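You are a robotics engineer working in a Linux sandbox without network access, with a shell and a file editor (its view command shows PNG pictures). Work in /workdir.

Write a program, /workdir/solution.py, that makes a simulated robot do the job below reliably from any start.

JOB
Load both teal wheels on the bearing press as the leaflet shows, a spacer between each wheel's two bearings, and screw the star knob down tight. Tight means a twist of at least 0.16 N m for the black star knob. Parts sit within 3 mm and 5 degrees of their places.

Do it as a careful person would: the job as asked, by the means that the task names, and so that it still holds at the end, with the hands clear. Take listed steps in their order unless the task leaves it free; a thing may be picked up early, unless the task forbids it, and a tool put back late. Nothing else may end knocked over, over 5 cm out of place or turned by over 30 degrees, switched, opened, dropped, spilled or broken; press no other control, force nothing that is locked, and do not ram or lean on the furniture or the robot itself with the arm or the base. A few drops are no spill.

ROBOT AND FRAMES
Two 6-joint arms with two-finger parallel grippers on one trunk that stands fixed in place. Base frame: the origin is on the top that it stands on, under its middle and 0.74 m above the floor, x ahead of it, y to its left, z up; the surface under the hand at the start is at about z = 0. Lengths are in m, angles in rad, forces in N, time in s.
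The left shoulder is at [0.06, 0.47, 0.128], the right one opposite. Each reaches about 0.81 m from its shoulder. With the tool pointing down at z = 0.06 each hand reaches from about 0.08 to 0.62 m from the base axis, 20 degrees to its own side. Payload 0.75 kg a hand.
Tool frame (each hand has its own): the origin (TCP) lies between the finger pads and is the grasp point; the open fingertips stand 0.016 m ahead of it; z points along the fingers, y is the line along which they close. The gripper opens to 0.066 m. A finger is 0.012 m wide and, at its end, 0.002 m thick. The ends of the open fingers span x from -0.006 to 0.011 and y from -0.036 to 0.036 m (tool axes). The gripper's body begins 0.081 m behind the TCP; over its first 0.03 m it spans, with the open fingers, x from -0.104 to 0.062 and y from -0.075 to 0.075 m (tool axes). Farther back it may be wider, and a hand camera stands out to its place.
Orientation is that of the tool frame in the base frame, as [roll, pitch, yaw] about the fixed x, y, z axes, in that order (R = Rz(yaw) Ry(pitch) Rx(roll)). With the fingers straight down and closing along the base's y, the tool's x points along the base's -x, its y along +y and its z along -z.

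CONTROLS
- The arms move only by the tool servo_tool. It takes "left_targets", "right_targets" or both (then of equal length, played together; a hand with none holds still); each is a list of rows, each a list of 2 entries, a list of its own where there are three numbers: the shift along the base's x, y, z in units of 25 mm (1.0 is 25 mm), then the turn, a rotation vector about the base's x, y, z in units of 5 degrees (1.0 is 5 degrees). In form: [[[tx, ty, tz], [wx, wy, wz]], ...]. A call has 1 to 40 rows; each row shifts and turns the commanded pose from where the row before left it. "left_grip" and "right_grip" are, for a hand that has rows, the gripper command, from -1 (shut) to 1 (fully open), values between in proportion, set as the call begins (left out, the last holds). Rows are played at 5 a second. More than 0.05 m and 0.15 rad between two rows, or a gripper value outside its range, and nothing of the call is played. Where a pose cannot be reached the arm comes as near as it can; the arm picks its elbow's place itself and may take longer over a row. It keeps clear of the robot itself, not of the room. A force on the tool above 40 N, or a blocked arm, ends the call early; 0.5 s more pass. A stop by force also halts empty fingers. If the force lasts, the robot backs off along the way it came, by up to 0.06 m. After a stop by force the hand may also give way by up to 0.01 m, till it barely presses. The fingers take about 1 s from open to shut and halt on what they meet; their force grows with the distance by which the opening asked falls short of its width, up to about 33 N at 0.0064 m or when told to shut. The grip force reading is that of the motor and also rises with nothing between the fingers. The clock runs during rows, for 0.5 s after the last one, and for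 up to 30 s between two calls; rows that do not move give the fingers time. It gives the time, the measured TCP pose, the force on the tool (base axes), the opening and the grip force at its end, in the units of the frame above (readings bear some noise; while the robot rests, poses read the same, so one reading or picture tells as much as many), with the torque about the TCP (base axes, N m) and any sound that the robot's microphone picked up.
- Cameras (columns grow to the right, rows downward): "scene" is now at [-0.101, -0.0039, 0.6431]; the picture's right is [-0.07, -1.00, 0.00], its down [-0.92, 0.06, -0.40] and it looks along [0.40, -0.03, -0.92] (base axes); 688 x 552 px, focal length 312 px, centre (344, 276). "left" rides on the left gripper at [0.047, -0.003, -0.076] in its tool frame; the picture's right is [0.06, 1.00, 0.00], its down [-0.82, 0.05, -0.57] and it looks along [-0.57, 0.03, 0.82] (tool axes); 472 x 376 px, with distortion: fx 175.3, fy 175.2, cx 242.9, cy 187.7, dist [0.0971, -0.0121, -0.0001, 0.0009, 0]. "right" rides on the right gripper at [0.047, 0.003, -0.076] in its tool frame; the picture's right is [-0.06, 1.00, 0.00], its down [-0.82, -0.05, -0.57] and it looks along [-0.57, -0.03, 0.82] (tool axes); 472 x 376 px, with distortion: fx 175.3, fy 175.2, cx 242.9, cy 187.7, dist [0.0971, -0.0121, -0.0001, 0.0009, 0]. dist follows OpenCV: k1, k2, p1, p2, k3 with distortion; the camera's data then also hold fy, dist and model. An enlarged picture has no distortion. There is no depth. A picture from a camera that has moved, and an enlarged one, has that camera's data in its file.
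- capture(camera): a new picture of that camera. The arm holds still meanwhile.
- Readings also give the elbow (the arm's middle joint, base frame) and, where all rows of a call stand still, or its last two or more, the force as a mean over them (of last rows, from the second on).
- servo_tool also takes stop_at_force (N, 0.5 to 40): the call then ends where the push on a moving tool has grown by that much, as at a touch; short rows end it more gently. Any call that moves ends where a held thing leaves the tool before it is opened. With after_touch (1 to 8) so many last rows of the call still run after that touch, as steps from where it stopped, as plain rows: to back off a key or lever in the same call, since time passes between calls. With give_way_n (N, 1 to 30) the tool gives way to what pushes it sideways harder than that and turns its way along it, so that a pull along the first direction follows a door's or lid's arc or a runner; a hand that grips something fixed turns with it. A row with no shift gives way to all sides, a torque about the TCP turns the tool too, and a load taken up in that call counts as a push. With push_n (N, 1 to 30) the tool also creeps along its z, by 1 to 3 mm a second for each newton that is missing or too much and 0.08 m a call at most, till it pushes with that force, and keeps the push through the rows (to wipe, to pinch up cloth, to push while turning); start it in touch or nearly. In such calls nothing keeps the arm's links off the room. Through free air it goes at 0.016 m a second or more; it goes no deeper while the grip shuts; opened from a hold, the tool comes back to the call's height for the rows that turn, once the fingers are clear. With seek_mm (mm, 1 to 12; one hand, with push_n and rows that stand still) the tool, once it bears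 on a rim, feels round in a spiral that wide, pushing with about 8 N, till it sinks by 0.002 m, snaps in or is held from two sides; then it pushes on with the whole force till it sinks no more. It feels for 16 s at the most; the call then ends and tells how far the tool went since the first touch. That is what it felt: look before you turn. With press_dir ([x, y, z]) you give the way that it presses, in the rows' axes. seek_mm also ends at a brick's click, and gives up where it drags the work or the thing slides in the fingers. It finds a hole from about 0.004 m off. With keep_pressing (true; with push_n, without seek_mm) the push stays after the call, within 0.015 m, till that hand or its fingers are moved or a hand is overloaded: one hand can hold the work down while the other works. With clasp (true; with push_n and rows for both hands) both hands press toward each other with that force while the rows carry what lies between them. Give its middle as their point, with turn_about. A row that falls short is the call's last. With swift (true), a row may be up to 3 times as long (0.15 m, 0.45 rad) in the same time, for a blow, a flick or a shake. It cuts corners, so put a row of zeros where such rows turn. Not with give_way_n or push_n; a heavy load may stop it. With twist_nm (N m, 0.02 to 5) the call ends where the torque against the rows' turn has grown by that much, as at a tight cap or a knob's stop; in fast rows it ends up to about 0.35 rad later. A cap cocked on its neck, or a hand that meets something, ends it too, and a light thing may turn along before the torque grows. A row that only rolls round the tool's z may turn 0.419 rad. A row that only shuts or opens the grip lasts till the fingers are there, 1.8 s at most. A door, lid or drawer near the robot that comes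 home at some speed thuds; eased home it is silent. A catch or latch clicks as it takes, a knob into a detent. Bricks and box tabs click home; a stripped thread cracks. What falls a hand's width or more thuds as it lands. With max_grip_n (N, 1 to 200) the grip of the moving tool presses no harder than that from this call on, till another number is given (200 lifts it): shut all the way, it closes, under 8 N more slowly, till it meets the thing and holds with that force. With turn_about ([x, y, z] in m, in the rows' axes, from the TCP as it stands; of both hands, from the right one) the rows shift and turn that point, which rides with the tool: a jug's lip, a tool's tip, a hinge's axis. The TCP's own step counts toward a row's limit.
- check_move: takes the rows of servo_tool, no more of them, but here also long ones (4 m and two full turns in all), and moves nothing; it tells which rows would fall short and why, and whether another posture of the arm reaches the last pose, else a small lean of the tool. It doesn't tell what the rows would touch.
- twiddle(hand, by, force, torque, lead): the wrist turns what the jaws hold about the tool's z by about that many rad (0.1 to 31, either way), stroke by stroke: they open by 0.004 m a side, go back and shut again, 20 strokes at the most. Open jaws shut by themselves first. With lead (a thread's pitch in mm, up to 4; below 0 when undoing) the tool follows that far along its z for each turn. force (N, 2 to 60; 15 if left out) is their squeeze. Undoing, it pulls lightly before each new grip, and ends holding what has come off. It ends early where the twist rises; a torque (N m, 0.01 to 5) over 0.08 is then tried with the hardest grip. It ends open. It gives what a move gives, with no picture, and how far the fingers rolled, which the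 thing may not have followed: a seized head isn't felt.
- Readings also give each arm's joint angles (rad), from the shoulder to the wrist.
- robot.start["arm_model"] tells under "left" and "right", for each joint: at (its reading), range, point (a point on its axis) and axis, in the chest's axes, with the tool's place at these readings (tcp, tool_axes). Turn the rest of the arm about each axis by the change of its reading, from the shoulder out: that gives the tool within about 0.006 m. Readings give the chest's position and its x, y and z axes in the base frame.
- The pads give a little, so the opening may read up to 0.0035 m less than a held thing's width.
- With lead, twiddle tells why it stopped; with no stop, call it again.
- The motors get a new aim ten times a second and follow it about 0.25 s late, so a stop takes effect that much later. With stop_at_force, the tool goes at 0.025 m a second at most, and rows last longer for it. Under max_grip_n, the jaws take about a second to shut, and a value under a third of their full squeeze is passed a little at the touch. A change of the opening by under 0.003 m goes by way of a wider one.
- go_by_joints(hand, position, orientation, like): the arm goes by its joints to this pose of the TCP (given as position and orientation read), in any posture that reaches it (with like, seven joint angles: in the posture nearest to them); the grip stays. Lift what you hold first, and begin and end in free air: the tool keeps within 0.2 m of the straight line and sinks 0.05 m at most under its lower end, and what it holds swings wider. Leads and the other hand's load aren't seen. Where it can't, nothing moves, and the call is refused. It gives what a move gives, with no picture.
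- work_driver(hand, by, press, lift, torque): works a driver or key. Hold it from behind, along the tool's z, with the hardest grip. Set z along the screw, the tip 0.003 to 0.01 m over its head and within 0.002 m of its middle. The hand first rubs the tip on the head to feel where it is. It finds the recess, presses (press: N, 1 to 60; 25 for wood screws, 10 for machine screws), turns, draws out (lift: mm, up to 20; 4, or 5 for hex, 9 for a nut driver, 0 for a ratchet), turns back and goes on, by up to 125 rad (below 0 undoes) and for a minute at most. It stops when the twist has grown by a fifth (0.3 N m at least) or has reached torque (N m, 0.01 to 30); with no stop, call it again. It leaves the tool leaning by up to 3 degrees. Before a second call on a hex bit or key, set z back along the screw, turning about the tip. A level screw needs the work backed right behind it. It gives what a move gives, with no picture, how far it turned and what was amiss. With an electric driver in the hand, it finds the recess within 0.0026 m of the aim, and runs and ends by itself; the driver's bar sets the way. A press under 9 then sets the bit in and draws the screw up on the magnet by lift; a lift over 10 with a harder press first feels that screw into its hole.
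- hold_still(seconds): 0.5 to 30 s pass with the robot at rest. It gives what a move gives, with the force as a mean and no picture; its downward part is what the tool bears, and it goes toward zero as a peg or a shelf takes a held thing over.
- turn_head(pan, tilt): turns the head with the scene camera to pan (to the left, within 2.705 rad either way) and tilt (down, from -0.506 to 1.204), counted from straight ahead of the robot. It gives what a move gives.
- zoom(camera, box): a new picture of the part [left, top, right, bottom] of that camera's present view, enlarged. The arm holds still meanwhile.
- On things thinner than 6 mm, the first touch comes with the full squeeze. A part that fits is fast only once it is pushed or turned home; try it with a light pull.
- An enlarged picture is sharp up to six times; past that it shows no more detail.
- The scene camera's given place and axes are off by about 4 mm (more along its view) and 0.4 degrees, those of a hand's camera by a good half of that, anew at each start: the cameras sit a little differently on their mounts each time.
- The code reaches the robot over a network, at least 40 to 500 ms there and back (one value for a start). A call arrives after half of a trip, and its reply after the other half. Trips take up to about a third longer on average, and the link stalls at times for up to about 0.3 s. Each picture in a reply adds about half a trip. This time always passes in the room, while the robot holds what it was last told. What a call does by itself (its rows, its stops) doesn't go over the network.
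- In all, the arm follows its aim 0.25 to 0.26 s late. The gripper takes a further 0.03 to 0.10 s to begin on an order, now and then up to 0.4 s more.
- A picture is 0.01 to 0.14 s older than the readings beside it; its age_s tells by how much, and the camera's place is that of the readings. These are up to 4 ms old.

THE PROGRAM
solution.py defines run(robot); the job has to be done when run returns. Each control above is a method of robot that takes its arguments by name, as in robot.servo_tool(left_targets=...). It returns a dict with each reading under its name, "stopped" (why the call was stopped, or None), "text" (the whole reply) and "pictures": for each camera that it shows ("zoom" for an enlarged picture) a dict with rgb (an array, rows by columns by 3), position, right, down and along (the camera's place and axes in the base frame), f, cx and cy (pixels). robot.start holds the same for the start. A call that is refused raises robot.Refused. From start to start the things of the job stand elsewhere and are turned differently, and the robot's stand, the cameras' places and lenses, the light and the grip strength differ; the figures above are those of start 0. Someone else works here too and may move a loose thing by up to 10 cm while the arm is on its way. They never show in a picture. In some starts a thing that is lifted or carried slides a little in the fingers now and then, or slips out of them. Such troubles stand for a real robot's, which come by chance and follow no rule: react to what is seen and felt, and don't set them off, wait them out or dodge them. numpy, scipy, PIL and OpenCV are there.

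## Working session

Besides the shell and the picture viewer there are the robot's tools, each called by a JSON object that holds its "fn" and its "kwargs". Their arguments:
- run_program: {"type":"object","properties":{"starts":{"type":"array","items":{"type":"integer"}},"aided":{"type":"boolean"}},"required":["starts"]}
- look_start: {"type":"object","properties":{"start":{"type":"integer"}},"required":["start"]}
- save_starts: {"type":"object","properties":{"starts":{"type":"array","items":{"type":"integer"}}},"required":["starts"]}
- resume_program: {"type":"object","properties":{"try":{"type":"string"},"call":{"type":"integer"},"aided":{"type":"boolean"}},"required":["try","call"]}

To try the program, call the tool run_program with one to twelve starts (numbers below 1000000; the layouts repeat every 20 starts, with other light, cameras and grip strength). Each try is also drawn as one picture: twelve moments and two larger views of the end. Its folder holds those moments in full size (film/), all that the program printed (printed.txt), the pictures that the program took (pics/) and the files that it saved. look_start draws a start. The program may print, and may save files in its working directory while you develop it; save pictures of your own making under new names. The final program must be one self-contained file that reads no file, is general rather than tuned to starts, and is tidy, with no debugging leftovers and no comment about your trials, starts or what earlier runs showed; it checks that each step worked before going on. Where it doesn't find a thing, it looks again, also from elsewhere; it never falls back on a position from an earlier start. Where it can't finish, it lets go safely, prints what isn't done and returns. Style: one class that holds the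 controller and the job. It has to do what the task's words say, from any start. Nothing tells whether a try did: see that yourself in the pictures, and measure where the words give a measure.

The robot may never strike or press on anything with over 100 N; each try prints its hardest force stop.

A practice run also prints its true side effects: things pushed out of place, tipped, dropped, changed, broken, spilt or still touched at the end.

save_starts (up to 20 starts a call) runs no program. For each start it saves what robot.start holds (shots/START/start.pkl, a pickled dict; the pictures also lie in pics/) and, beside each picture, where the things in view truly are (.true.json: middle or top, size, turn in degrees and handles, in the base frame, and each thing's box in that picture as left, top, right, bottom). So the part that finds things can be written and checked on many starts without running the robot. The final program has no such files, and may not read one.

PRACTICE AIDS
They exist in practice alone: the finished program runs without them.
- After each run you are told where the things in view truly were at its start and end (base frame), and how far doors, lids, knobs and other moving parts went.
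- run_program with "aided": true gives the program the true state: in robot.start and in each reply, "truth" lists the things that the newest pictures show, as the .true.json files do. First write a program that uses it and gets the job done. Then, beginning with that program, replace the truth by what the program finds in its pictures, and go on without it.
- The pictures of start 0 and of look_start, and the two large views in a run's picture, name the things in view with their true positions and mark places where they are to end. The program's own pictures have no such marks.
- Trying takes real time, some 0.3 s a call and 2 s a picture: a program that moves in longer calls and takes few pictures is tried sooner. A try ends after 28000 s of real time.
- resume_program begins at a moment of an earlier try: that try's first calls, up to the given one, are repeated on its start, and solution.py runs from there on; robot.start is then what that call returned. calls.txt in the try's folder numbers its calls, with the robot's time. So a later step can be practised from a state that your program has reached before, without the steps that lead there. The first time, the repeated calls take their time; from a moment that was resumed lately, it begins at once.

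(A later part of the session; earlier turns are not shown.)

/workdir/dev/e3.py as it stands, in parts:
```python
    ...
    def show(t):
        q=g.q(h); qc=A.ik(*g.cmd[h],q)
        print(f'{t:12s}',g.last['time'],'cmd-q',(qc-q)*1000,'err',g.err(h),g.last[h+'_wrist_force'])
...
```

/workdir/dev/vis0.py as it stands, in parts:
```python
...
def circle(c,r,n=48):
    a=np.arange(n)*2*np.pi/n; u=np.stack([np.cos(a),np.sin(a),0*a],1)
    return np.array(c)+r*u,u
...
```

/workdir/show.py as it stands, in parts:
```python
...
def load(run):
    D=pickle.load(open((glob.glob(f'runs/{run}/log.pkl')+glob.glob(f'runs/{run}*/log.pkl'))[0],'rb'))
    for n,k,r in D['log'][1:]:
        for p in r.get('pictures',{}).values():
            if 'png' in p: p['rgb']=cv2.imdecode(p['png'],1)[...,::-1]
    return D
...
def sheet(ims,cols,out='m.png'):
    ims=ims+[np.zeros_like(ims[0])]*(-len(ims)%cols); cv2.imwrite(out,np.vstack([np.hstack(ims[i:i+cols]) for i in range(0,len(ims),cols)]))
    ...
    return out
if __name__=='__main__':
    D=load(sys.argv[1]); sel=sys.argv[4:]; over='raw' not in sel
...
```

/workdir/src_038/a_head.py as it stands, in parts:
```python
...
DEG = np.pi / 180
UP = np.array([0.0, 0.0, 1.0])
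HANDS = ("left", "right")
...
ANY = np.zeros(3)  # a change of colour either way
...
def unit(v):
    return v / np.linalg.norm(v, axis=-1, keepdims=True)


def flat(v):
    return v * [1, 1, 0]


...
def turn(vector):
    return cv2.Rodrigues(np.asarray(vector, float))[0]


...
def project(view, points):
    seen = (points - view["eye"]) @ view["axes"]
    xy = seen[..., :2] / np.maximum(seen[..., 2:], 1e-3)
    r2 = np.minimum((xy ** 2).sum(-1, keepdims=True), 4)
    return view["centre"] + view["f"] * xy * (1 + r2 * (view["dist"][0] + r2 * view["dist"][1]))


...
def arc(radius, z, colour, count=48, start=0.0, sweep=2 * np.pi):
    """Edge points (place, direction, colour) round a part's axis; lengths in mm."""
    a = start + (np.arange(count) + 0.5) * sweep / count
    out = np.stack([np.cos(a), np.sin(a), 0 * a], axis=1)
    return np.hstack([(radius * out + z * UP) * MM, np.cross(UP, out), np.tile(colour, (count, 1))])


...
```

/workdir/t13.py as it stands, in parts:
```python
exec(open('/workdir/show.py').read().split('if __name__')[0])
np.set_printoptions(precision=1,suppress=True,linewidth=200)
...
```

View /workdir/m.png

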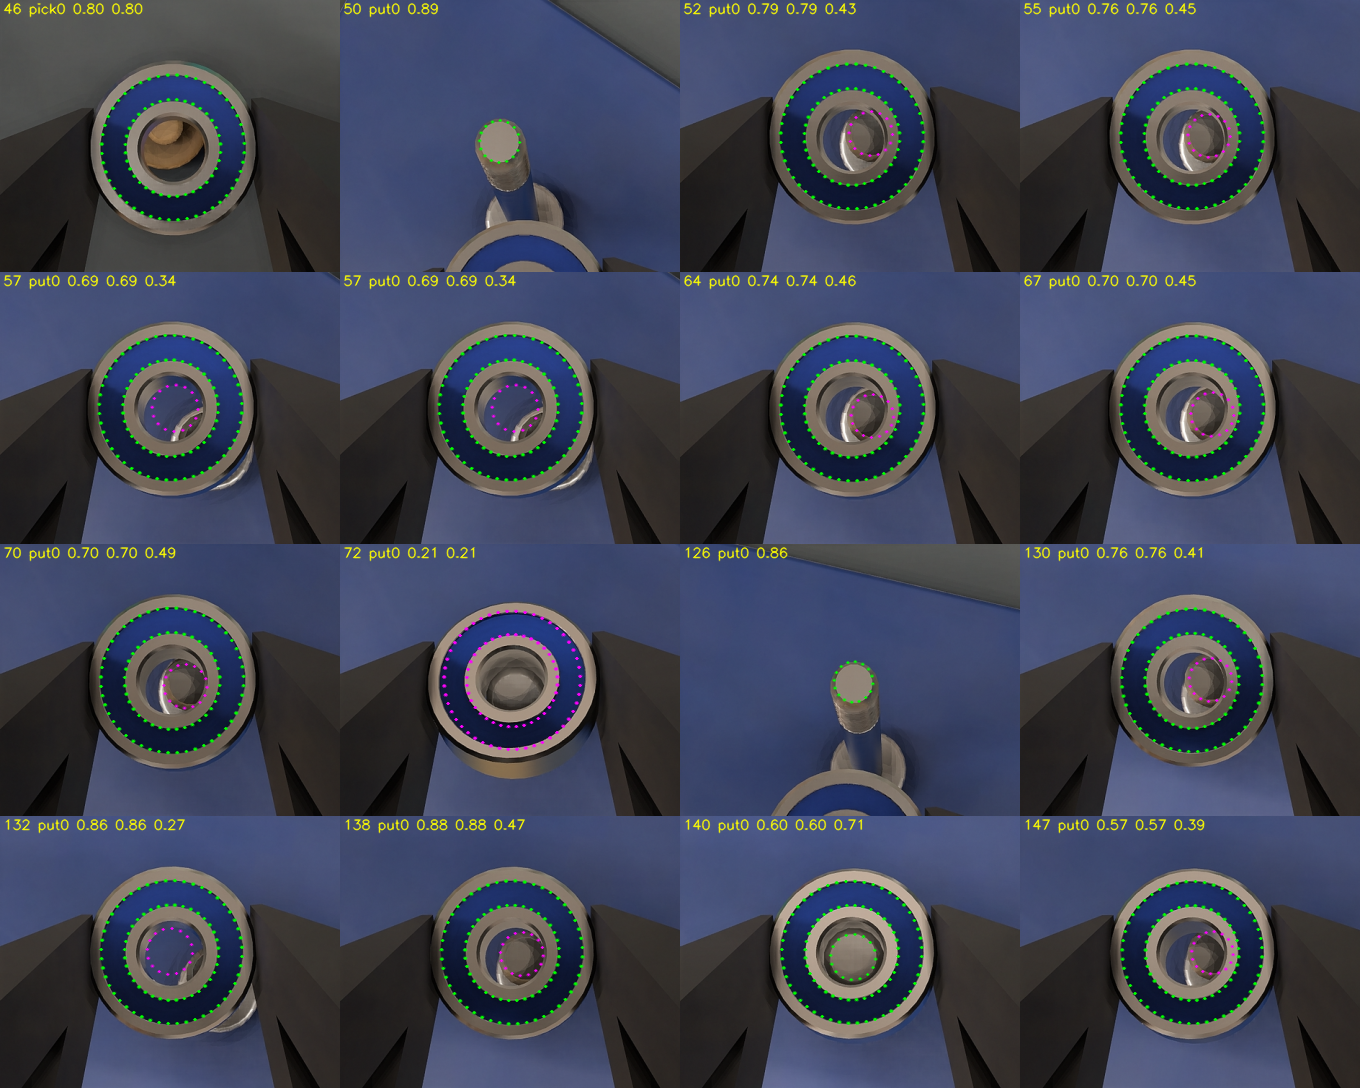

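```bash
cd /workdir && python3 - <<'E'
exec(open('/workdir/show.py').read().split('if __name__')[0])
seen=set()
for run in ['039_start216','039_start213','038_start201']:
    D=load(run)
    for i,(n,k,r) in enumerate(D['log']):
        s=r.get('stopped')
        if s:
            import re
            key=re.sub(r'[\d.]+','',s)
            if key not in seen:
                seen.add(key); print(run,i,s,'\n   TEXT:',r['text'][:900],'\n')
D=load('039_start216')
print(D['log'][571][2]['text'])
print(D['log'][0][0], {k:v for k,v in D['log'][0][2].items() if 'pos' in k or 'ori' in k})
E
cat dev/devtail.py | head -80
```

```text
039_start216 438 stopped in row 11 (right hand): the force on the tool changed by as much as was asked; the commanded pose now lies on the row's line, as far along as the tool got 
   TEXT: time: 728.6
left_position: [0.3274, 0.4404, 0.2538]
left_orientation: [3.117, -0.477, 0.611]
left_wrist_force: [-0.6, 0.0, 0.6]
left_torque: [-0.01, 0.0, 0.01]
left_finger_gap: 0.0659
left_grip_force: 0.0
left_joint angles: [0.391, -0.511, 0.0, 2.042, -0.393, 1.337, -2.108]
left_elbow: [-0.0262, 0.5057, 0.4206]
right_position: [0.2113, -0.3588, 0.0355]
right_orientation: [-3.1, 0.094, 0.002]
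right_wrist_force: [3.1, 1.7, 1.1]
right_torque: [0.0, -0.16, 0.03]
right_finger_gap: 0.0339
right_grip_force: 30.2
right_joint angles: [0.545, -0.281, 0.0, 2.576, 0.108, 0.909, -2.667]
right_elbow: [0.0369, -0.4854, 0.4343]
right joints allow a turn about the tool's z of: [5.585, -0.349]
chest position: [0.0001, -0.0, 0.128]
chest axes: [[1.0, 0.0, 0.0], [0.0, 1.0, 0.0], [0.0, 0.0, 1.0]]
head pan, tilt: [-0.016, 1.072]
stopped in row 11 (right hand): the force on the tool changed by as much as was a 

039_start216 557 stopped in row 5 (right hand): it sank and bears again, or is held from two sides; the commanded pose is now the measured one 
   TEXT: time: 940.6
left_position: [0.3274, 0.4405, 0.2539]
left_orientation: [3.115, -0.477, 0.611]
left_wrist_force: [0.2, -0.5, -0.1]
left_mean force: [-0.01, -0.02, -0.01]
left_torque: [0.02, 0.0, -0.01]
left_finger_gap: 0.0659
left_grip_force: 0.0
left_joint angles: [0.391, -0.513, 0.0, 2.042, -0.394, 1.337, -2.108]
left_elbow: [-0.0262, 0.5057, 0.4206]
right_position: [0.2472, 0.0333, 0.1498]
right_orientation: [-3.066, -0.04, 0.708]
right_wrist_force: [4.2, 9.9, 7.9]
right_mean force: [0.86, 0.84, 8.26]
right_torque: [-0.58, -0.07, -0.02]
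right_finger_gap: 0.0343
right_grip_force: 30.6
right_joint angles: [1.197, 0.621, 0.0, 0.911, 0.047, 1.539, -2.656]
right_elbow: [0.1419, -0.2635, 0.336]
right joints allow a turn about the tool's z of: [5.585, -0.349]
the right tool went since the first touch: [0.0011, 0.0024, -0.0035]
chest position: [0.0001, -0.0, 0.128]
chest axes: [[1.0, 0.0, 0.000 

039_start216 586 stopped in row 29 (right hand): the held thing left the tool; the commanded pose is now the measured one 
   TEXT: time: 1044.2
left_position: [0.3274, 0.4405, 0.2539]
left_orientation: [3.115, -0.477, 0.613]
left_wrist_force: [-0.8, 0.3, -0.4]
left_torque: [0.01, -0.02, 0.0]
left_finger_gap: 0.0659
left_grip_force: 0.0
left_joint angles: [0.391, -0.513, 0.0, 2.042, -0.394, 1.337, -2.108]
left_elbow: [-0.0262, 0.5057, 0.4206]
right_position: [0.2471, 0.0352, 0.1562]
right_orientation: [-3.119, -0.049, 2.936]
right_wrist_force: [4.2, 12.1, 4.2]
right_torque: [-0.03, 0.09, 0.01]
right_finger_gap: 0.0
right_grip_force: 22.0
right_joint angles: [1.199, 0.757, 0.0, 0.646, 0.045, 1.77, 1.412]
right_elbow: [0.152, -0.2407, 0.3028]
right joints allow a turn about the tool's z of: [1.571, -4.363]
chest position: [0.0001, -0.0, 0.128]
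chest axes: [[1.0, 0.0, 0.0], [0.0, 1.0, 0.0], [0.0, 0.0, 1.0]]
head pan, tilt: [-0.016, 1.072]
stopped in row 29 (right hand): the held thing left the tool; the commanded pose i 

039_start216 680 stopped in row 20 (right hand): the torque grew by the amount asked; the commanded pose is now the measured one 
   TEXT: time: 1278.4
left_position: [0.3274, 0.4405, 0.2539]
left_orientation: [3.115, -0.477, 0.613]
left_wrist_force: [-0.7, 0.2, -0.2]
left_torque: [0.0, -0.01, -0.01]
left_finger_gap: 0.0659
left_grip_force: 0.0
left_joint angles: [0.391, -0.513, 0.0, 2.042, -0.394, 1.337, -2.108]
left_elbow: [-0.0262, 0.5057, 0.4206]
right_position: [0.2622, 0.0275, 0.1436]
right_orientation: [3.129, -0.024, -1.712]
right_wrist_force: [6.8, 14.4, 7.3]
right_torque: [-0.33, 0.09, -0.16]
right_finger_gap: 0.0341
right_grip_force: 29.8
right_joint angles: [1.183, 0.726, 0.0, 0.742, 0.005, 1.7, -0.246]
right_elbow: [0.1528, -0.2433, 0.3119]
right joints allow a turn about the tool's z of: [3.316, -2.793]
chest position: [0.0001, -0.0, 0.128]
chest axes: [[1.0, 0.0, 0.0], [0.0, 1.0, 0.0], [0.0, 0.0, 1.0]]
head pan, tilt: [-0.016, 1.072]
stopped in row 20 (right hand): the torque grew by the amount asked; the com 

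039_start213 629 stopped in row 14 (left hand): the force on the tool changed by as much as was asked; the commanded pose now lies on the row's line, as far along as the tool got 
   TEXT: time: 1101.2
left_position: [0.2377, -0.0171, 0.0808]
left_orientation: [3.136, -0.49, -0.698]
left_wrist_force: [0.0, 2.7, -0.4]
left_torque: [-0.18, -0.09, -0.11]
left_finger_gap: 0.0115
left_grip_force: 29.6
left_joint angles: [1.326, 0.382, 0.0, 1.627, -0.405, 0.763, -2.274]
left_elbow: [0.1005, 0.3094, 0.3841]
right_position: [0.3277, -0.4413, 0.2489]
right_orientation: [3.138, -0.468, -0.588]
right_wrist_force: [0.7, 0.4, 1.9]
right_torque: [0.0, 0.1, -0.08]
right_finger_gap: 0.0659
right_grip_force: 0.2
right_joint angles: [0.389, -0.499, 0.0, 2.046, -0.396, 1.34, -2.124]
right_elbow: [-0.0219, -0.5041, 0.4206]
left joints allow a turn about the tool's z of: [0.698, -5.236]
chest position: [-0.0001, 0.0001, 0.1279]
chest axes: [[1.0, 0.0, 0.0], [0.0, 1.0, 0.0], [0.0, 0.0, 1.0]]
head pan, tilt: [-0.166, 0.937]
stopped in row 14 (left hand): the force on the tool changed by as much  

038_start201 526 stopped in row 5 (left hand): the force on the tool passed its limit at 43 N (the readings are from after the stop); the commanded pose is now the measured one 
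   TEXT: time: 859.5
left_position: [0.1357, 0.2268, 0.0282]
left_orientation: [-3.035, -0.543, -0.813]
left_wrist_force: [-3.2, 1.5, 6.2]
left_torque: [0.03, 0.02, 0.05]
left_finger_gap: 0.0467
left_grip_force: 0.1
left_joint angles: [1.625, -0.202, 0.0, 2.677, -0.963, 0.574, -1.496]
left_elbow: [0.0619, 0.4716, 0.434]
right_position: [0.3249, -0.4404, 0.2518]
right_orientation: [-3.073, -0.456, -0.628]
right_wrist_force: [0.1, 0.1, -0.1]
right_torque: [-0.04, 0.02, 0.01]
right_finger_gap: 0.0659
right_grip_force: 0.1
right_joint angles: [0.361, -0.532, 0.0, 2.056, -0.349, 1.311, -2.129]
right_elbow: [-0.0326, -0.5083, 0.4207]
left joints allow a turn about the tool's z of: [0.175, -4.538]
chest position: [0.0, 0.0002, 0.128]
chest axes: [[1.0, 0.0, 0.0], [0.0, 1.0, 0.0001], [0.0, -0.0001, 1.0]]
head pan, tilt: [0.093, 1.169]
stops so far: 1, the hardest at 43 N
stopped in row 5 (left hand): the 

time: 987.0
left_position: [0.3274, 0.4405, 0.2539]
left_orientation: [3.115, -0.477, 0.613]
left_wrist_force: [0.0, 0.3, -0.3]
left_torque: [-0.02, -0.03, 0.03]
left_finger_gap: 0.0659
left_grip_force: 0.1
left_joint angles: [0.391, -0.513, 0.0, 2.042, -0.394, 1.337, -2.108]
left_elbow: [-0.0262, 0.5057, 0.4206]
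right_position: [0.2541, 0.0296, 0.153]
right_orientation: [-3.077, -0.012, 1.766]
right_wrist_force: [8.5, 14.3, 4.3]
right_torque: [-0.26, 0.11, 0.1]
right_finger_gap: 0.0351
right_grip_force: 29.9
right_joint angles: [1.178, 0.726, 0.0, 0.714, 0.061, 1.728, 2.56]
right_elbow: [0.1539, -0.2431, 0.3135]
right joints allow a turn about the tool's z of: [0.349, -5.585]
chest position: [0.0001, -0.0, 0.128]
chest axes: [[1.0, 0.0, 0.0], [0.0, 1.0, 0.0], [0.0, 0.0, 1.0]]
head pan, tilt: [-0.016, 1.072]
start {'left_position': [0.3297, 0.1274, 0.2791], 'left_orientation': [3.129, -0.01, 3.138], 'right_position': [0.2767, -0.0842, 0.2793], 'right_orientation': [-3.128, -0.007, -3.136], 'chest position': [0.0001, -0.0, 0.128]}

import pickle, traceback
np.set_printoptions(precision=2, suppress=True, linewidth=200)
class Dev(WheelPress):
    def __init__(s,robot):
        s.log=[('start',{},robot.start)]; s.fits=[]; s.tag=None; s.truth={}
        if 'RESUME' in globals():
            import base64,zlib
            start,snap,scene=pickle.loads(zlib.decompress(base64.b64decode(RESUME))); now=robot.start
            for p in list(start['pictures'].values())+[scene]: p['rgb']=np.zeros(p['shape'],np.uint8)
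            robot.start=start; s.log=[('start',{},start)]; WheelPress.__init__(s,robot); s.state=now; s.scene=scene
            s.aim={h:s.joints(h) for h in HANDS}
            if snap: s.__dict__.update(pickle.loads(snap))
        else: WheelPress.__init__(s,robot)
    def call(s,name,**k):
        r=WheelPress.call(s,name,**k); r['tag']=s.tag; r['aim']=dict(s.aim); r['snap']=s.snap()
        if 'pictures' in r:
            for p in r['pictures'].values(): p['n']=len(s.log)
        s.log.append((name,k,r))
        if r.get('stopped'): print('  [%d] STOP'%(len(s.log)-1),name,r['stopped'][:70])
        return r
    def fit(s,view,shape,place,axes,reach=12,**k):
        k["reach"]=reach
        o=WheelPress.fit(s,view,shape,place,axes,**k)
        s.fits.append(dict(n=view['picture'].get('n',0),view={a:b for a,b in view.items() if a not in('image','picture')},shape=shape,guess=(place,axes),k=k,out=o,tag=s.tag))
        return o
    def find_tip(s,view,guess,span,hole=None):
        o=WheelPress.find_tip(view,guess,span,hole)
        s.fits.append(dict(n=view['picture'].get('n',0),view={a:b for a,b in view.items() if a not in('image','picture')},shape=arc(3.1,0,ANY,16),guess=(guess,span,hole),k='tip',out=(o[0],np.eye(3),o[1]+.2),tag=s.tag))
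        s.say('  tip',(o[0]-guess)[:2]*1000,'%.2f'%o[1],*(['off part',(o[0]-hole[1])*1000] if hole else []))
        return o
    def examine(s,view,kind,place,*a):
        n=len(s.fits); o=WheelPress.examine(s,view,kind,place,*a); del s.fits[n:-1]
        if view['tool'] is not None: s.say('  examine',kind,o[0]*1000,'tilt',o[1][:2,2]/DEG,'%.2f'%o[2])
        return o
    def snap(s): return pickle.dumps({k:v for k,v in s.__dict__.items() if k not in('robot','state','log','fits','tag','truth','scene','start')})
    def say(s,*a): print('[%d %.0fs]'%(len(s.log)-1,s.state['time']),*a)
    def true(s,word): return [np.array(t['centre'][:2]+[t['foot_top_z'][1]]) for t in s.robot.start['truth'] if word in t['name']]
    def save(s):
        for n,k,r in s.log[1:]:
            for p in r.get('pictures',{}).values():
                if 'rgb' in p: p['png']=cv2.imencode('.png',p.pop('rgb')[...,::-1])[1]
        pickle.dump(dict(log=s.log,fits=s.fits,end=s.snap()),open('log.pkl','wb'))
def run(robot):
    g=Dev(robot)
    try: experiment(g)
    except Exception: print("FAIL"," <- ".join(f.name for f in traceback.extract_tb(__import__("sys").exc_info()[2])[::-1]),traceback.format_exc().splitlines()[-1])
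    g.save()
    print(' \n'*1200)
```

```bash
cd /workdir && cat > t28.py <<'E'
exec(open('/workdir/show.py').read().split('if __name__')[0])
np.set_printoptions(precision=0,suppress=True,linewidth=200)
for run in sys.argv[1:]:
    D=load(run); print(run)
    rd=lambda r,h: Rotation.from_euler('xyz',r[h+'_orientation']).as_matrix()
    C={h:rd(D['log'][0][2],h) for h in HANDS}; last=D['log'][0][2]
    for i,(n,k,r) in enumerate(D['log']):
        if n!='servo_tool': continue
        for h in HANDS:
            if h+'_targets' not in k: continue
            rows=np.array(k[h+'_targets']); before=C[h].copy()
            for w in rows[:,1]: C[h]=turn(w*5*DEG)@C[h]
            if 'seek_mm' in k: print(i,'SEEK',r['stopped'],'|',[l for l in r['text'].split('\n') if 'command' in l or 'went' in l or 'felt' in l], (C[h][:,2]-rd(r,h)[:,2])*1000)
            if 'now the measured' in r['text']: C[h]=rd(r,h)
            tot=np.linalg.norm(rows[:,1].sum(0))*5*DEG
            if r.get('tag')=='knob' and tot>3:
                print(i,h,'roll %.1f gap %.0f'%(tot,r[h+'_finger_gap']*1000),'delta before',(before[:,2]-rd(last,h)[:,2])[:2]*1000,'cmd z change',(C[h][:,2]-before[:,2])[:2]*1000,'read z change',(rd(r,h)[:,2]-rd(last,h)[:,2])[:2]*1000,'pos change',(np.array(r[h+'_position'])-last[h+'_position'])*1000,(r['stopped'] or '')[:40])
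        last=r
E
python3 t28.py 039_start216 039_start212 038_start211 039_start215 | cut -c1-260
```

```text
039_start216
557 SEEK stopped in row 5 (right hand): it sank and bears again, or is held from two sides; the commanded pose is now the measured one | ['the right tool went since the first touch: [0.0011, 0.0024, -0.0035]', 'stopped in row 5 (right hand): it sank and bears 
558 right roll 4.6 gap 34 delta before [0. 0.] cmd z change [1. 0.] read z change [-25. -17.] pos change [ 1.  0. -0.] 
562 right roll 4.6 gap 66 delta before [16. -4.] cmd z change [-1.  1.] read z change [ 19. -30.] pos change [  0.   3. -13.] 
571 right roll 4.2 gap 35 delta before [-10.  32.] cmd z change [-26. -46.] read z change [-62. -41.] pos change [ 7. -4.  0.] 
573 right roll 4.2 gap 66 delta before [31. 25.] cmd z change [ 6. 32.] read z change [47. 21.] pos change [  3.   0. -12.] 
578 right roll 4.2 gap 36 delta before [-4. 47.] cmd z change [-16. -63.] read z change [-46. -54.] pos change [10. -6.  5.] 
580 right roll 4.2 gap 66 delta before [28. 13.] cmd z change [11. 40.] read z change [50. 18.] pos change [  3.  -1. -10.] 
586 right roll 4.2 gap 0 delta before [-11.  42.] cmd z change [-12. -99.] read z change [-22. -57.] pos change [-3.  7. -1.] stopped in row 29 (right hand): the held
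640 right roll 4.6 gap 66 delta before [-3. 32.] cmd z change [17. 36.] read z change [-9. 44.] pos change [ 7. -0. -9.] 
645 right roll 4.2 gap 29 delta before [12. 68.] cmd z change [-84. -72.] read z change [-48. -20.] pos change [-5. 10.  1.] 
647 right roll 4.2 gap 66 delta before [-5. 35.] cmd z change [78. 52.] read z change [50. 28.] pos change [ 1. -1. -9.] 
651 right roll 4.2 gap 34 delta before [14. 64.] cmd z change [-72. -68.] read z change [-37. -48.] pos change [ 8. -3.  1.] 
653 right roll 4.2 gap 66 delta before [-7. 29.] cmd z change [68. 43.] read z change [39. 17.] pos change [  3.   1. -13.] 
657 right roll 4.2 gap 34 delta before [13. 67.] cmd z change [-76. -70.] read z change [-47. -54.] pos change [-1.  0.  1.] 
659 right roll 4.2 gap 66 delta before [-6. 31.] cmd z change [72. 49.] read z change [46. 22.] pos change [  8.  -0. -12.] 
663 right roll 4.2 gap 34 delta before [12. 67.] cmd z change [-79. -68.] read z change [-54. -42.] pos change [-3.  3.  1.] 
665 right roll 4.2 gap 66 delta before [-5. 31.] cmd z change [76. 45.] read z change [51. 20.] pos change [  3.  -0. -12.] 
668 right roll 4.2 gap 34 delta before [14. 72.] cmd z change [-81. -72.] read z change [-58. -47.] pos change [-3.  2.  2.] 
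670 right roll 4.2 gap 66 delta before [-5. 37.] cmd z change [78. 52.] read z change [53. 34.] pos change [ 4.  0. -9.] 
675 right roll 4.2 gap 34 delta before [10. 65.] cmd z change [-67. -70.] read z change [-47. -38.] pos change [-6.  4.  0.] 
677 right roll 4.2 gap 66 delta before [-5. 34.] cmd z change [63. 49.] read z change [41. 28.] pos change [  3.   1. -11.] 
680 right roll 4.2 gap 34 delta before [12. 68.] cmd z change [   1. -127.] read z change [ 13. -59.] pos change [ 1.  2. -0.] stopped in row 20 (right hand): the torq
039_start212
442 SEEK stopped in row 5 (right hand): it sank and bears again, or is held from two sides; the commanded pose is now the measured one | ['the right tool went since the first touch: [0.0038, -0.0007, -0.005]', 'stopped in row 5 (right hand): it sank and bears 
443 right roll 4.6 gap 34 delta before [0. 0.] cmd z change [1. 0.] read z change [-24. -29.] pos change [ 8. -4. -1.] 
447 right roll 4.6 gap 66 delta before [16.  1.] cmd z change [-1.  1.] read z change [ 22. -25.] pos change [  0.   3. -11.] 
457 right roll 4.2 gap 34 delta before [-11.  -2.] cmd z change [25. -1.] read z change [-13. -16.] pos change [ 1.  0. -1.] 
459 right roll 4.2 gap 66 delta before [30. 14.] cmd z change [-5. 36.] read z change [23. 31.] pos change [ 2.  1. 10.] 
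463 right roll 4.2 gap 34 delta before [-9. -8.] cmd z change [24.  2.] read z change [-12. -17.] pos change [-1.  0. -2.] 
465 right roll 4.2 gap 66 delta before [27. 15.] cmd z change [-3. 32.] read z change [20. 29.] pos change [3. 1. 6.] 
468 right roll 4.2 gap 36 delta before [-9. -3.] cmd z change [21. -1.] read z change [-17. -17.] pos change [ 0.  0. -1.] 
470 right roll 4.2 gap 65 delta before [30. 11.] cmd z change [ 0. 41.] read z change [29. 28.] pos change [2. 1. 7.] 
473 right roll 4.2 gap 34 delta before [-11.   2.] cmd z change [25. -3.] read z change [-13. -15.] pos change [ 3.  0. -1.] 
475 right roll 4.2 gap 66 delta before [27. 14.] cmd z change [-6. 40.] read z change [21. 38.] pos change [3. 1. 9.] 
479 right roll 4.2 gap 35 delta before [-7.  6.] cmd z change [23. -5.] read z change [-11. -15.] pos change [ 2.  0. -1.] 
481 right roll 4.2 gap 66 delta before [29. 16.] cmd z change [-2. 43.] read z change [29. 40.] pos change [2. 2. 9.] 
486 right roll 4.2 gap 36 delta before [-8. -2.] cmd z change [16. -7.] read z change [-17. -22.] pos change [ 1.  1. -1.] 
488 right roll 4.2 gap 66 delta before [26. 13.] cmd z change [ 3. 44.] read z change [30. 36.] pos change [3. 1. 8.] 
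491 right roll 4.2 gap 34 delta before [-7.  4.] cmd z change [11. -8.] read z change [-22. -20.] pos change [ 2.  1. -1.] 
493 right roll 4.2 gap 66 delta before [29. 15.] cmd z change [12. 47.] read z change [42. 42.] pos change [ 2.  1. 12.] 
497 right roll 4.2 gap 34 delta before [-9. -6.] cmd z change [  3. -15.] read z change [ -7. -21.] pos change [-1. -1. -1.] stopped in row 28 (right hand): the torq
503 right roll 3.2 gap 66 delta before [-5. -7.] cmd z change [-1. -1.] read z change [-23. -47.] pos change [1. 1. 1.] 
038_start211
557 SEEK None | ['the left tool went since the first touch: [0.0003, -0.0004, -0.0014]'] [-18.  -5.  -0.]
558 left roll 4.6 gap 34 delta before [-18.  -5.] cmd z change [ 24. -13.] read z change [ -1. -15.] pos change [ 2.  2. -4.] 
562 left roll 4.7 gap 66 delta before [ 14. -37.] cmd z change [-12.  24.] read z change [ 6. 12.] pos change [-1. -1.  2.] 
572 left roll 4.2 gap 34 delta before [-13.  -9.] cmd z change [28.  2.] read z change [ 0. 20.] pos change [ 1. -0. -1.] 
574 left roll 4.2 gap 66 delta before [ 16. -28.] cmd z change [ -7. -37.] read z change [  9. -31.] pos change [ 3. -1.  9.] 
578 left roll 4.2 gap 35 delta before [-14.  -4.] cmd z change [24. -3.] read z change [-7. 24.] pos change [-2. -1. -1.] 
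580 left roll 4.2 gap 66 delta before [ 18. -33.] cmd z change [ -0. -32.] read z change [ 18. -34.] pos change [ 5. -0.  9.] 
584 left roll 4.2 gap 35 delta before [-14.  -4.] cmd z change [ 30. -13.] read z change [ 2. 16.] pos change [-1. -0. -1.] 
586 left roll 4.2 gap 66 delta before [ 16. -36.] cmd z change [ -8. -21.] read z change [  9. -26.] pos change [ 4. -1.  5.] 
590 left roll 4.2 gap 34 delta before [-14.  -8.] cmd z change [26. -6.] read z change [-4. 19.] pos change [-1. -1. -1.] 
592 left roll 4.2 gap 66 delta before [ 15. -33.] cmd z change [  1. -31.] read z change [ 18. -33.] pos change [4. 0. 7.] 
596 left roll 4.2 gap 35 delta before [-17.  -8.] cmd z change [28. -8.] read z change [-5. 18.] pos change [-0. -0. -1.] 
598 left roll 4.2 gap 66 delta before [ 16. -35.] cmd z change [ -4. -28.] read z change [ 15. -35.] pos change [ 3. -2.  6.] 
601 left roll 4.2 gap 36 delta before [-14.  -9.] cmd z change [ 29. -10.] read z change [ 2. 14.] pos change [ 2. -0. -1.] 
603 left roll 4.2 gap 66 delta before [ 13. -32.] cmd z change [ -7. -25.] read z change [ 11. -30.] pos change [ 1. -2.  6.] 
607 left roll 4.2 gap 34 delta before [-15. -10.] cmd z change [30. -7.] read z change [-0. 16.] pos change [ 1. -0. -1.] 
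609 left roll 4.2 gap 66 delta before [ 17. -34.] cmd z change [ -5. -29.] read z change [ 15. -31.] pos change [ 3. -1.  5.] 
613 left roll 4.2 gap 35 delta before [-16.  -2.] cmd z change [ 7. 10.] read z change [-9.  7.] pos change [-1. -1. -1.] stopped in row 29 (left hand): the torqu
619 left roll 4.1 gap 66 delta before [-1.  0.] cmd z change [1. 1.] read z change [-36.  29.] pos change [-0. -4. -1.] 
625 left roll 4.7 gap 66 delta before [ 33. -14.] cmd z change [-16.  86.] read z change [-1. 62.] pos change [1. 2. 0.] 
039_start215
```

```bash
cd /workdir && cat show.py; cat > t29.py <<'E'
exec(open('/workdir/show.py').read().split('if __name__')[0])
import glob,os
rows=[]
for d in sorted(glob.glob('runs/03[5-9]*')):
    run=os.path.basename(d)
    try: D=load(run)
    except Exception as e: print(run,e); continue
    for f in D['fits']:
        if f['k']=='tip' and f['guess'][2]:
            guess,span,hole=f['guess']
            p=D['log'][f['n']][2]['pictures']['zoom']
            rows.append(dict(run=run,n=f['n'],view=f['view'],png=p['png'],guess=guess,span=span,hole=hole,seen=f['out'][0],score=f['out'][2]-.2))
pickle.dump(rows,open('bores.pkl','wb'))
s=np.array([r['score'] for r in rows]); k=np.array([r['hole'][0] for r in rows])
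for kind in set(k): print(kind,(k==kind).sum(),np.histogram(s[k==kind],np.arange(0,0.75,.05))[0])
E
python3 t29.py
```

```text
"""show.py run cols width sel...   sel: tag or call number or a-b"""
import sys
src=''.join(open(f).read() for f in sorted(__import__('glob').glob('src/[a-y]_*.py'))); exec(src)
import pickle,glob
WheelPress.gain={c:np.ones(3,np.float32) for c in ('scene','left','right')}
def load(run):
    D=pickle.load(open((glob.glob(f'runs/{run}/log.pkl')+glob.glob(f'runs/{run}*/log.pkl'))[0],'rb'))
    for n,k,r in D['log'][1:]:
        for p in r.get('pictures',{}).values():
            if 'png' in p: p['rgb']=cv2.imdecode(p['png'],1)[...,::-1]
    return D
def pic(D,n): return list(D['log'][n][2]['pictures'].values())[0]
def view(D,f): return dict(f['view'],picture=pic(D,f['n']),image=pic(D,f['n'])['rgb'].astype(np.float32)/255)
def dots(im,v,shape,p,A,col,sc):
    E=WheelPress.outline(shape,A.T@(v['eye']-p)) if isinstance(shape,str) else shape
    for q in project(v,p+E[:,:3]@A.T): cv2.circle(im,tuple(np.round(((q+.5)*sc-.5)*16).astype(int)),14,col,-1,cv2.LINE_AA,4)
def tile(D,n,w,over=True,fits=None):
    im=np.ascontiguousarray(pic(D,n)['rgb'][...,::-1]); sc=w/im.shape[1]; im=cv2.resize(im,(w,int(w*.8)),interpolation=cv2.INTER_CUBIC if sc>1 else cv2.INTER_AREA); txt=''
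    for f in (D['fits'] if fits is None else fits):
        if f['n']==n and over:
            dots(im,f['view'],f['shape'],f['out'][0],f['out'][1],(0,255,0) if f['out'][2]>.5 else (255,0,255),sc); txt+=' %.2f'%f['out'][2]
    cv2.putText(im,f"{n} {D['log'][n][2].get('tag')}{txt[-25:]}",(3,13),0,.45,(0,255,255),1,cv2.LINE_AA); return im
def sheet(ims,cols,out='m.png'):
    ims=ims+[np.zeros_like(ims[0])]*(-len(ims)%cols); cv2.imwrite(out,np.vstack([np.hstack(ims[i:i+cols]) for i in range(0,len(ims),cols)]))
def select(D,sel):
    N=[i for i,(n,k,r) in enumerate(D['log']) if i and r.get('pictures')]; out=[]
    for s in sel:
        if s[0].isdigit(): a=s.split('-'); out+=[i for i in N if int(a[0])<=i<=int(a[-1])]
        else: out+=[i for i in N if s in str(D['log'][i][2].get('tag'))]
    return out
if __name__=='__main__':
    D=load(sys.argv[1]); sel=sys.argv[4:]; over='raw' not in sel
    sheet([tile(D,n,int(sys.argv[3]),over) for n in select(D,[s for s in sel if s!='raw'])],int(sys.argv[2]))
spacer 136 [ 0  0  1 12 22 31 18 19 11  6 12  2  2  0]
wheel 93 [ 0  0  0  0  0  2 10 23  7  3  5  5  8  8]
drift 71 [ 0  0  0  0  4  3  4 21 11  9  5  3  8  3]
bearing 237 [ 0  5  5 14 45 31 28 34 23 20 11  9  5  5]
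```

```bash
cd /workdir && cat > t30.py <<'E'
exec(open('/workdir/show.py').read().split('if __name__')[0])
R=pickle.load(open('bores.pkl','rb'))
def crop(r,seen=None,score=None,w=150):
    seen=r['seen'] if seen is None else seen; score=r['score'] if score is None else score
    im=cv2.imdecode(r['png'],1); v=r['view']; kind,place=r['hole']
    c=project(v,place); rad=np.linalg.norm(project(v,place+np.array([7e-3,0,0]))-c)
    sc=w/(2*rad); M=np.array([[sc,0,w/2-c[0]*sc],[0,sc,w/2-c[1]*sc]])
    o=cv2.warpAffine(im,M,(w,w),flags=cv2.INTER_CUBIC); o=(255*(o/255.)**.75).astype(np.uint8)
    for q in project(v,seen+arc(3.1,0,ANY,12)[:,:3]): cv2.circle(o,tuple(np.round((q*sc+M[:,2])*16).astype(int)),14,(0,255,0),-1,cv2.LINE_AA,4)
    cv2.putText(o,'%.2f %s:%d'%(score,r['run'][-3:],r['n']),(2,11),0,.38,(0,255,255),1,cv2.LINE_AA); return o
if __name__=='__main__':
    lo,hi=float(sys.argv[1]),float(sys.argv[2])
    S=sorted([r for r in R if lo<=r['score']<hi],key=lambda r:r['score'])[:72]
    sheet([crop(r) for r in S],9)
E
python3 t30.py 0 0.222
```

```text
(no output)
```

View /workdir/m.png

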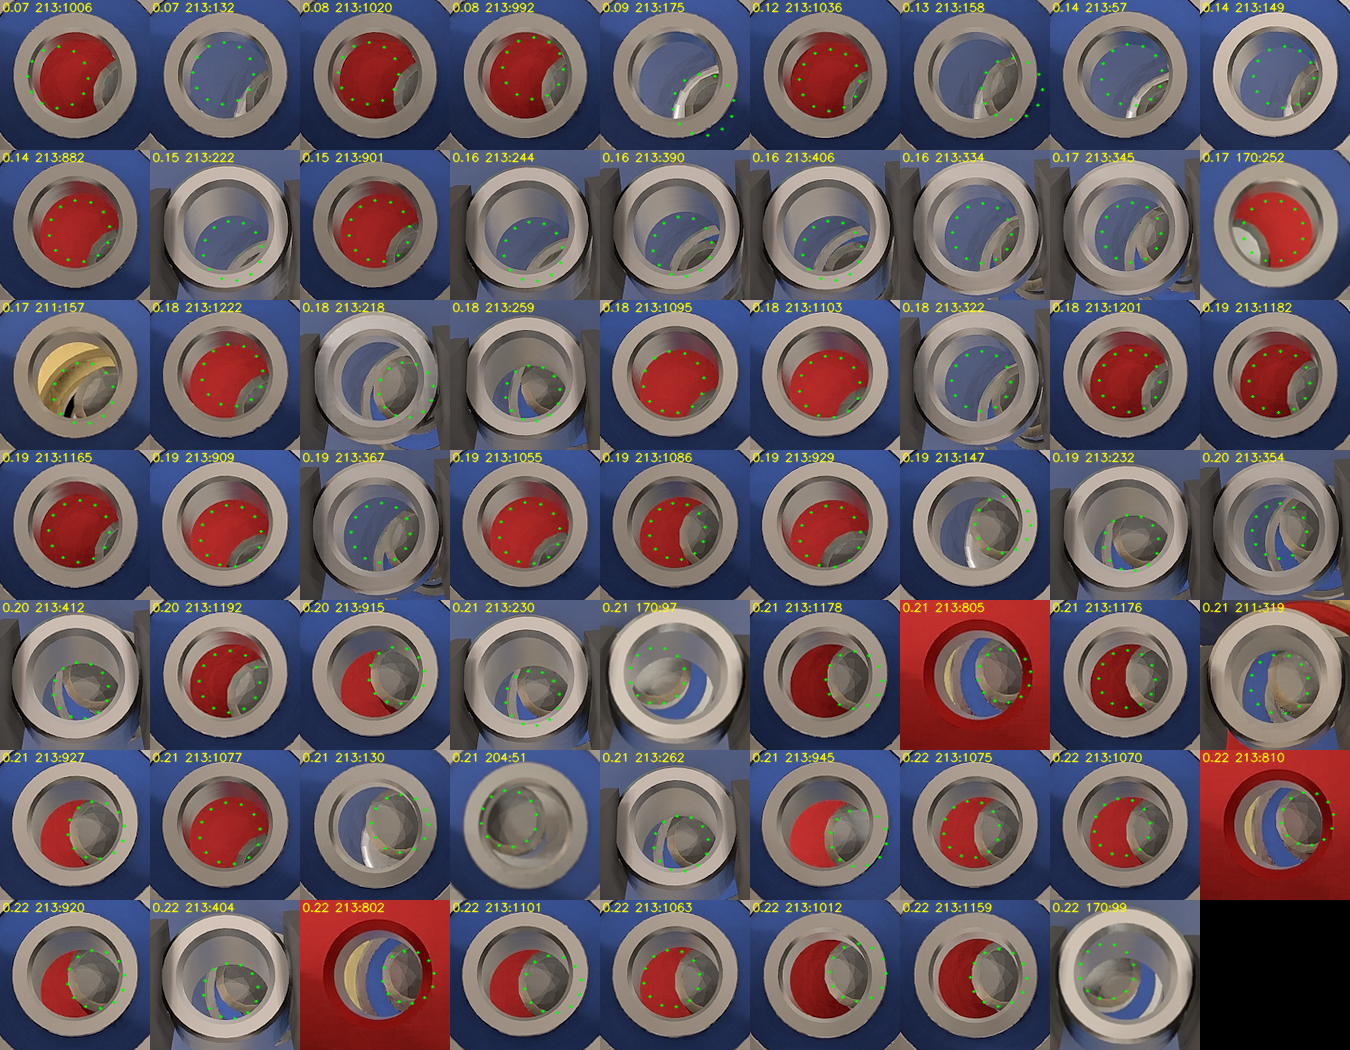

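```bash
cd /workdir && cat > t31.py <<'E'
exec(open('/workdir/show.py').read().split('if __name__')[0])
import glob,os
np.set_printoptions(precision=1,suppress=True,linewidth=200)
for d in sorted(glob.glob('runs/03[5-9]*')+glob.glob('runs/04*')):
    run=os.path.basename(d)
    D=pickle.load(open(d+'/log.pkl','rb'))
    hand=lambda f: D['log'][f['n']][1]['camera']
    for h in HANDS:
        T=[f for f in D['fits'] if f['k']=='tip' and f['tag']=='rod' and hand(f)==h]
        ns=sorted({f['n'] for f in T})[-2:]
        if len(ns)<2: continue
        S=[next(f for f in T if f['n']==n) for n in ns]
        pts=[f['out'][0] for f in S]; eyes=[f['view']['eye'] for f in S]; tc=[f['view']['tool'][0] for f in S]
        d0=flat(tc[1]-tc[0]); ds=flat((pts[0]-tc[0])-(pts[1]-tc[1]))
        yaw=np.arctan2(np.cross(ds,d0)[2],ds@d0)
        # first through-bore correction after each aside look
        out=[];prev=None
        for f in D['fits']:
            if f['k']!='tip' or not str(f['tag']).startswith('put') or hand(f)!=h: continue
            if not f['guess'][2]: prev=f; continue
            if prev is not None and f['out'][2]-.2>.22:
                mv=flat(f['view']['tool'][0]-prev['view']['tool'][0]); e=f['out'][0]-prev['out'][0]
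                out.append([e@np.cross(UP,unit(mv))*1000,e@unit(mv)*1000,-yaw*np.linalg.norm(mv)*1000])
            prev=None
        if out: print(run,h,'yaw %.1f'%(yaw/DEG),'n',len(out),'median side, along, predicted side',np.median(out,0),'sd',np.std(out,0)[:2])
E
python3 t31.py
```

```text
035_start162 left yaw -1.7 n 5 median side, along, predicted side [-0.8  0.1  0.8] sd [0.5 0.3]
035_start162 right yaw -0.7 n 5 median side, along, predicted side [-0.4 -0.2  0.4] sd [0.7 0.4]
035_start165 left yaw -0.6 n 5 median side, along, predicted side [ 0.1 -0.6  0.3] sd [0.5 0.5]
035_start165 right yaw 0.5 n 5 median side, along, predicted side [ 0.2 -0.4 -0.2] sd [0.8 0.4]
035_start170 left yaw -0.2 n 6 median side, along, predicted side [-0.  -0.2  0.1] sd [0.2 0.1]
035_start170 right yaw 1.0 n 5 median side, along, predicted side [-0.7 -0.2 -0.5] sd [0.6 0.3]
035_start179 left yaw 3.2 n 5 median side, along, predicted side [ 1.4 -0.2 -1.5] sd [0.5 0.3]
035_start179 right yaw 0.8 n 5 median side, along, predicted side [-0.  -0.6 -0.4] sd [0.5 0.4]
036_start183 left yaw 0.7 n 8 median side, along, predicted side [ 0.   0.1 -0.3] sd [0.1 0.4]
036_start183 right yaw -0.5 n 2 median side, along, predicted side [-0.5 -0.1  0.3] sd [0.4 0. ]
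036_start186 left yaw -0.5 n 8 median side, along, predicted side [ 0.2 -0.3  0.2] sd [0.4 0.6]
036_start186 right yaw 3.8 n 2 median side, along, predicted side [ 1.2  0.1 -2. ] sd [0.2 0. ]
036_start190 left yaw -0.5 n 9 median side, along, predicted side [ 0.1 -0.   0.2] sd [0.4 0.4]
036_start190 right yaw 1.0 n 1 median side, along, predicted side [-0.3  0.7 -0.5] sd [0. 0.]
036_start199 left yaw 3.0 n 9 median side, along, predicted side [ 1.1 -0.2 -1.4] sd [0.4 0.2]
036_start199 right yaw 0.4 n 2 median side, along, predicted side [-0.8 -0.5 -0.2] sd [1.3 0.2]
037_start0 left yaw -0.7 n 2 median side, along, predicted side [-0.1 -0.   0.3] sd [0.1 0.2]
037_start0 right yaw -10.8 n 5 median side, along, predicted side [-0.6 -0.4  4.9] sd [0.5 0.7]
037_start7 left yaw -0.9 n 4 median side, along, predicted side [-0.2  0.2  0.3] sd [0.3 0.5]
037_start7 right yaw -3.4 n 4 median side, along, predicted side [-0.5 -0.2  1.5] sd [1.5 0.4]
038_start201 left yaw 3.9 n 6 median side, along, predicted side [ 1.3 -1.1 -1.9] sd [0.7 0.7]
038_start201 right yaw 1.2 n 5 median side, along, predicted side [-0.5  0.4 -0.5] sd [0.5 0.6]
038_start204 left yaw -0.6 n 5 median side, along, predicted side [-0.4 -0.6  0.3] sd [0.4 0.4]
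038_start204 right yaw 2.0 n 4 median side, along, predicted side [ 0.1 -1.3 -1.1] sd [0.6 0.6]
038_start208 left yaw -1.3 n 5 median side, along, predicted side [-0.4 -0.3  0.6] sd [0.2 0.1]
038_start208 right yaw -1.2 n 5 median side, along, predicted side [-0.5 -0.3  0.5] sd [0.4 0.2]
038_start209 left yaw 0.2 n 5 median side, along, predicted side [ 0.  -0.1 -0.1] sd [0.2 0.3]
038_start209 right yaw 0.8 n 5 median side, along, predicted side [-0.1 -0.3 -0.4] sd [0.4 0.2]
038_start211 left yaw -0.1 n 5 median side, along, predicted side [ 0.1 -0.3  0. ] sd [0.4 0.1]
038_start211 right yaw -1.2 n 8 median side, along, predicted side [-0.  -0.3  0.5] sd [1.1 0.4]
039_start212 left yaw 1.0 n 5 median side, along, predicted side [ 0.5  0.1 -0.5] sd [0.2 0.2]
039_start212 right yaw -1.3 n 5 median side, along, predicted side [-0.5 -0.5  0.7] sd [0.4 0.4]
039_start213 left yaw 3.5 n 2 median side, along, predicted side [ 1.3  0.3 -1.4] sd [0.1 0.2]
039_start213 right yaw -4.5 n 32 median side, along, predicted side [-0.8  0.2  2. ] sd [1.3 0.7]
039_start214 left yaw -1.7 n 5 median side, along, predicted side [-0.8 -0.1  0.8] sd [1.  0.9]
039_start214 right yaw 0.2 n 5 median side, along, predicted side [-0.2 -0.6 -0.1] sd [0.3 0.3]
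039_start215 left yaw 2.3 n 5 median side, along, predicted side [ 0.7 -0.5 -1.1] sd [0.1 0.3]
039_start215 right yaw 0.2 n 5 median side, along, predicted side [ 0.4  0.1 -0.1] sd [0.2 0.1]
039_start216 left yaw 3.5 n 5 median side, along, predicted side [ 1.5 -0.1 -1.6] sd [0.3 0.2]
039_start216 right yaw 1.5 n 5 median side, along, predicted side [ 0.6 -0.2 -0.7] sd [0.6 0.2]
```

```bash
cd /workdir && python3 t30.py 0.222 0.262
```

```text
(no output)
```

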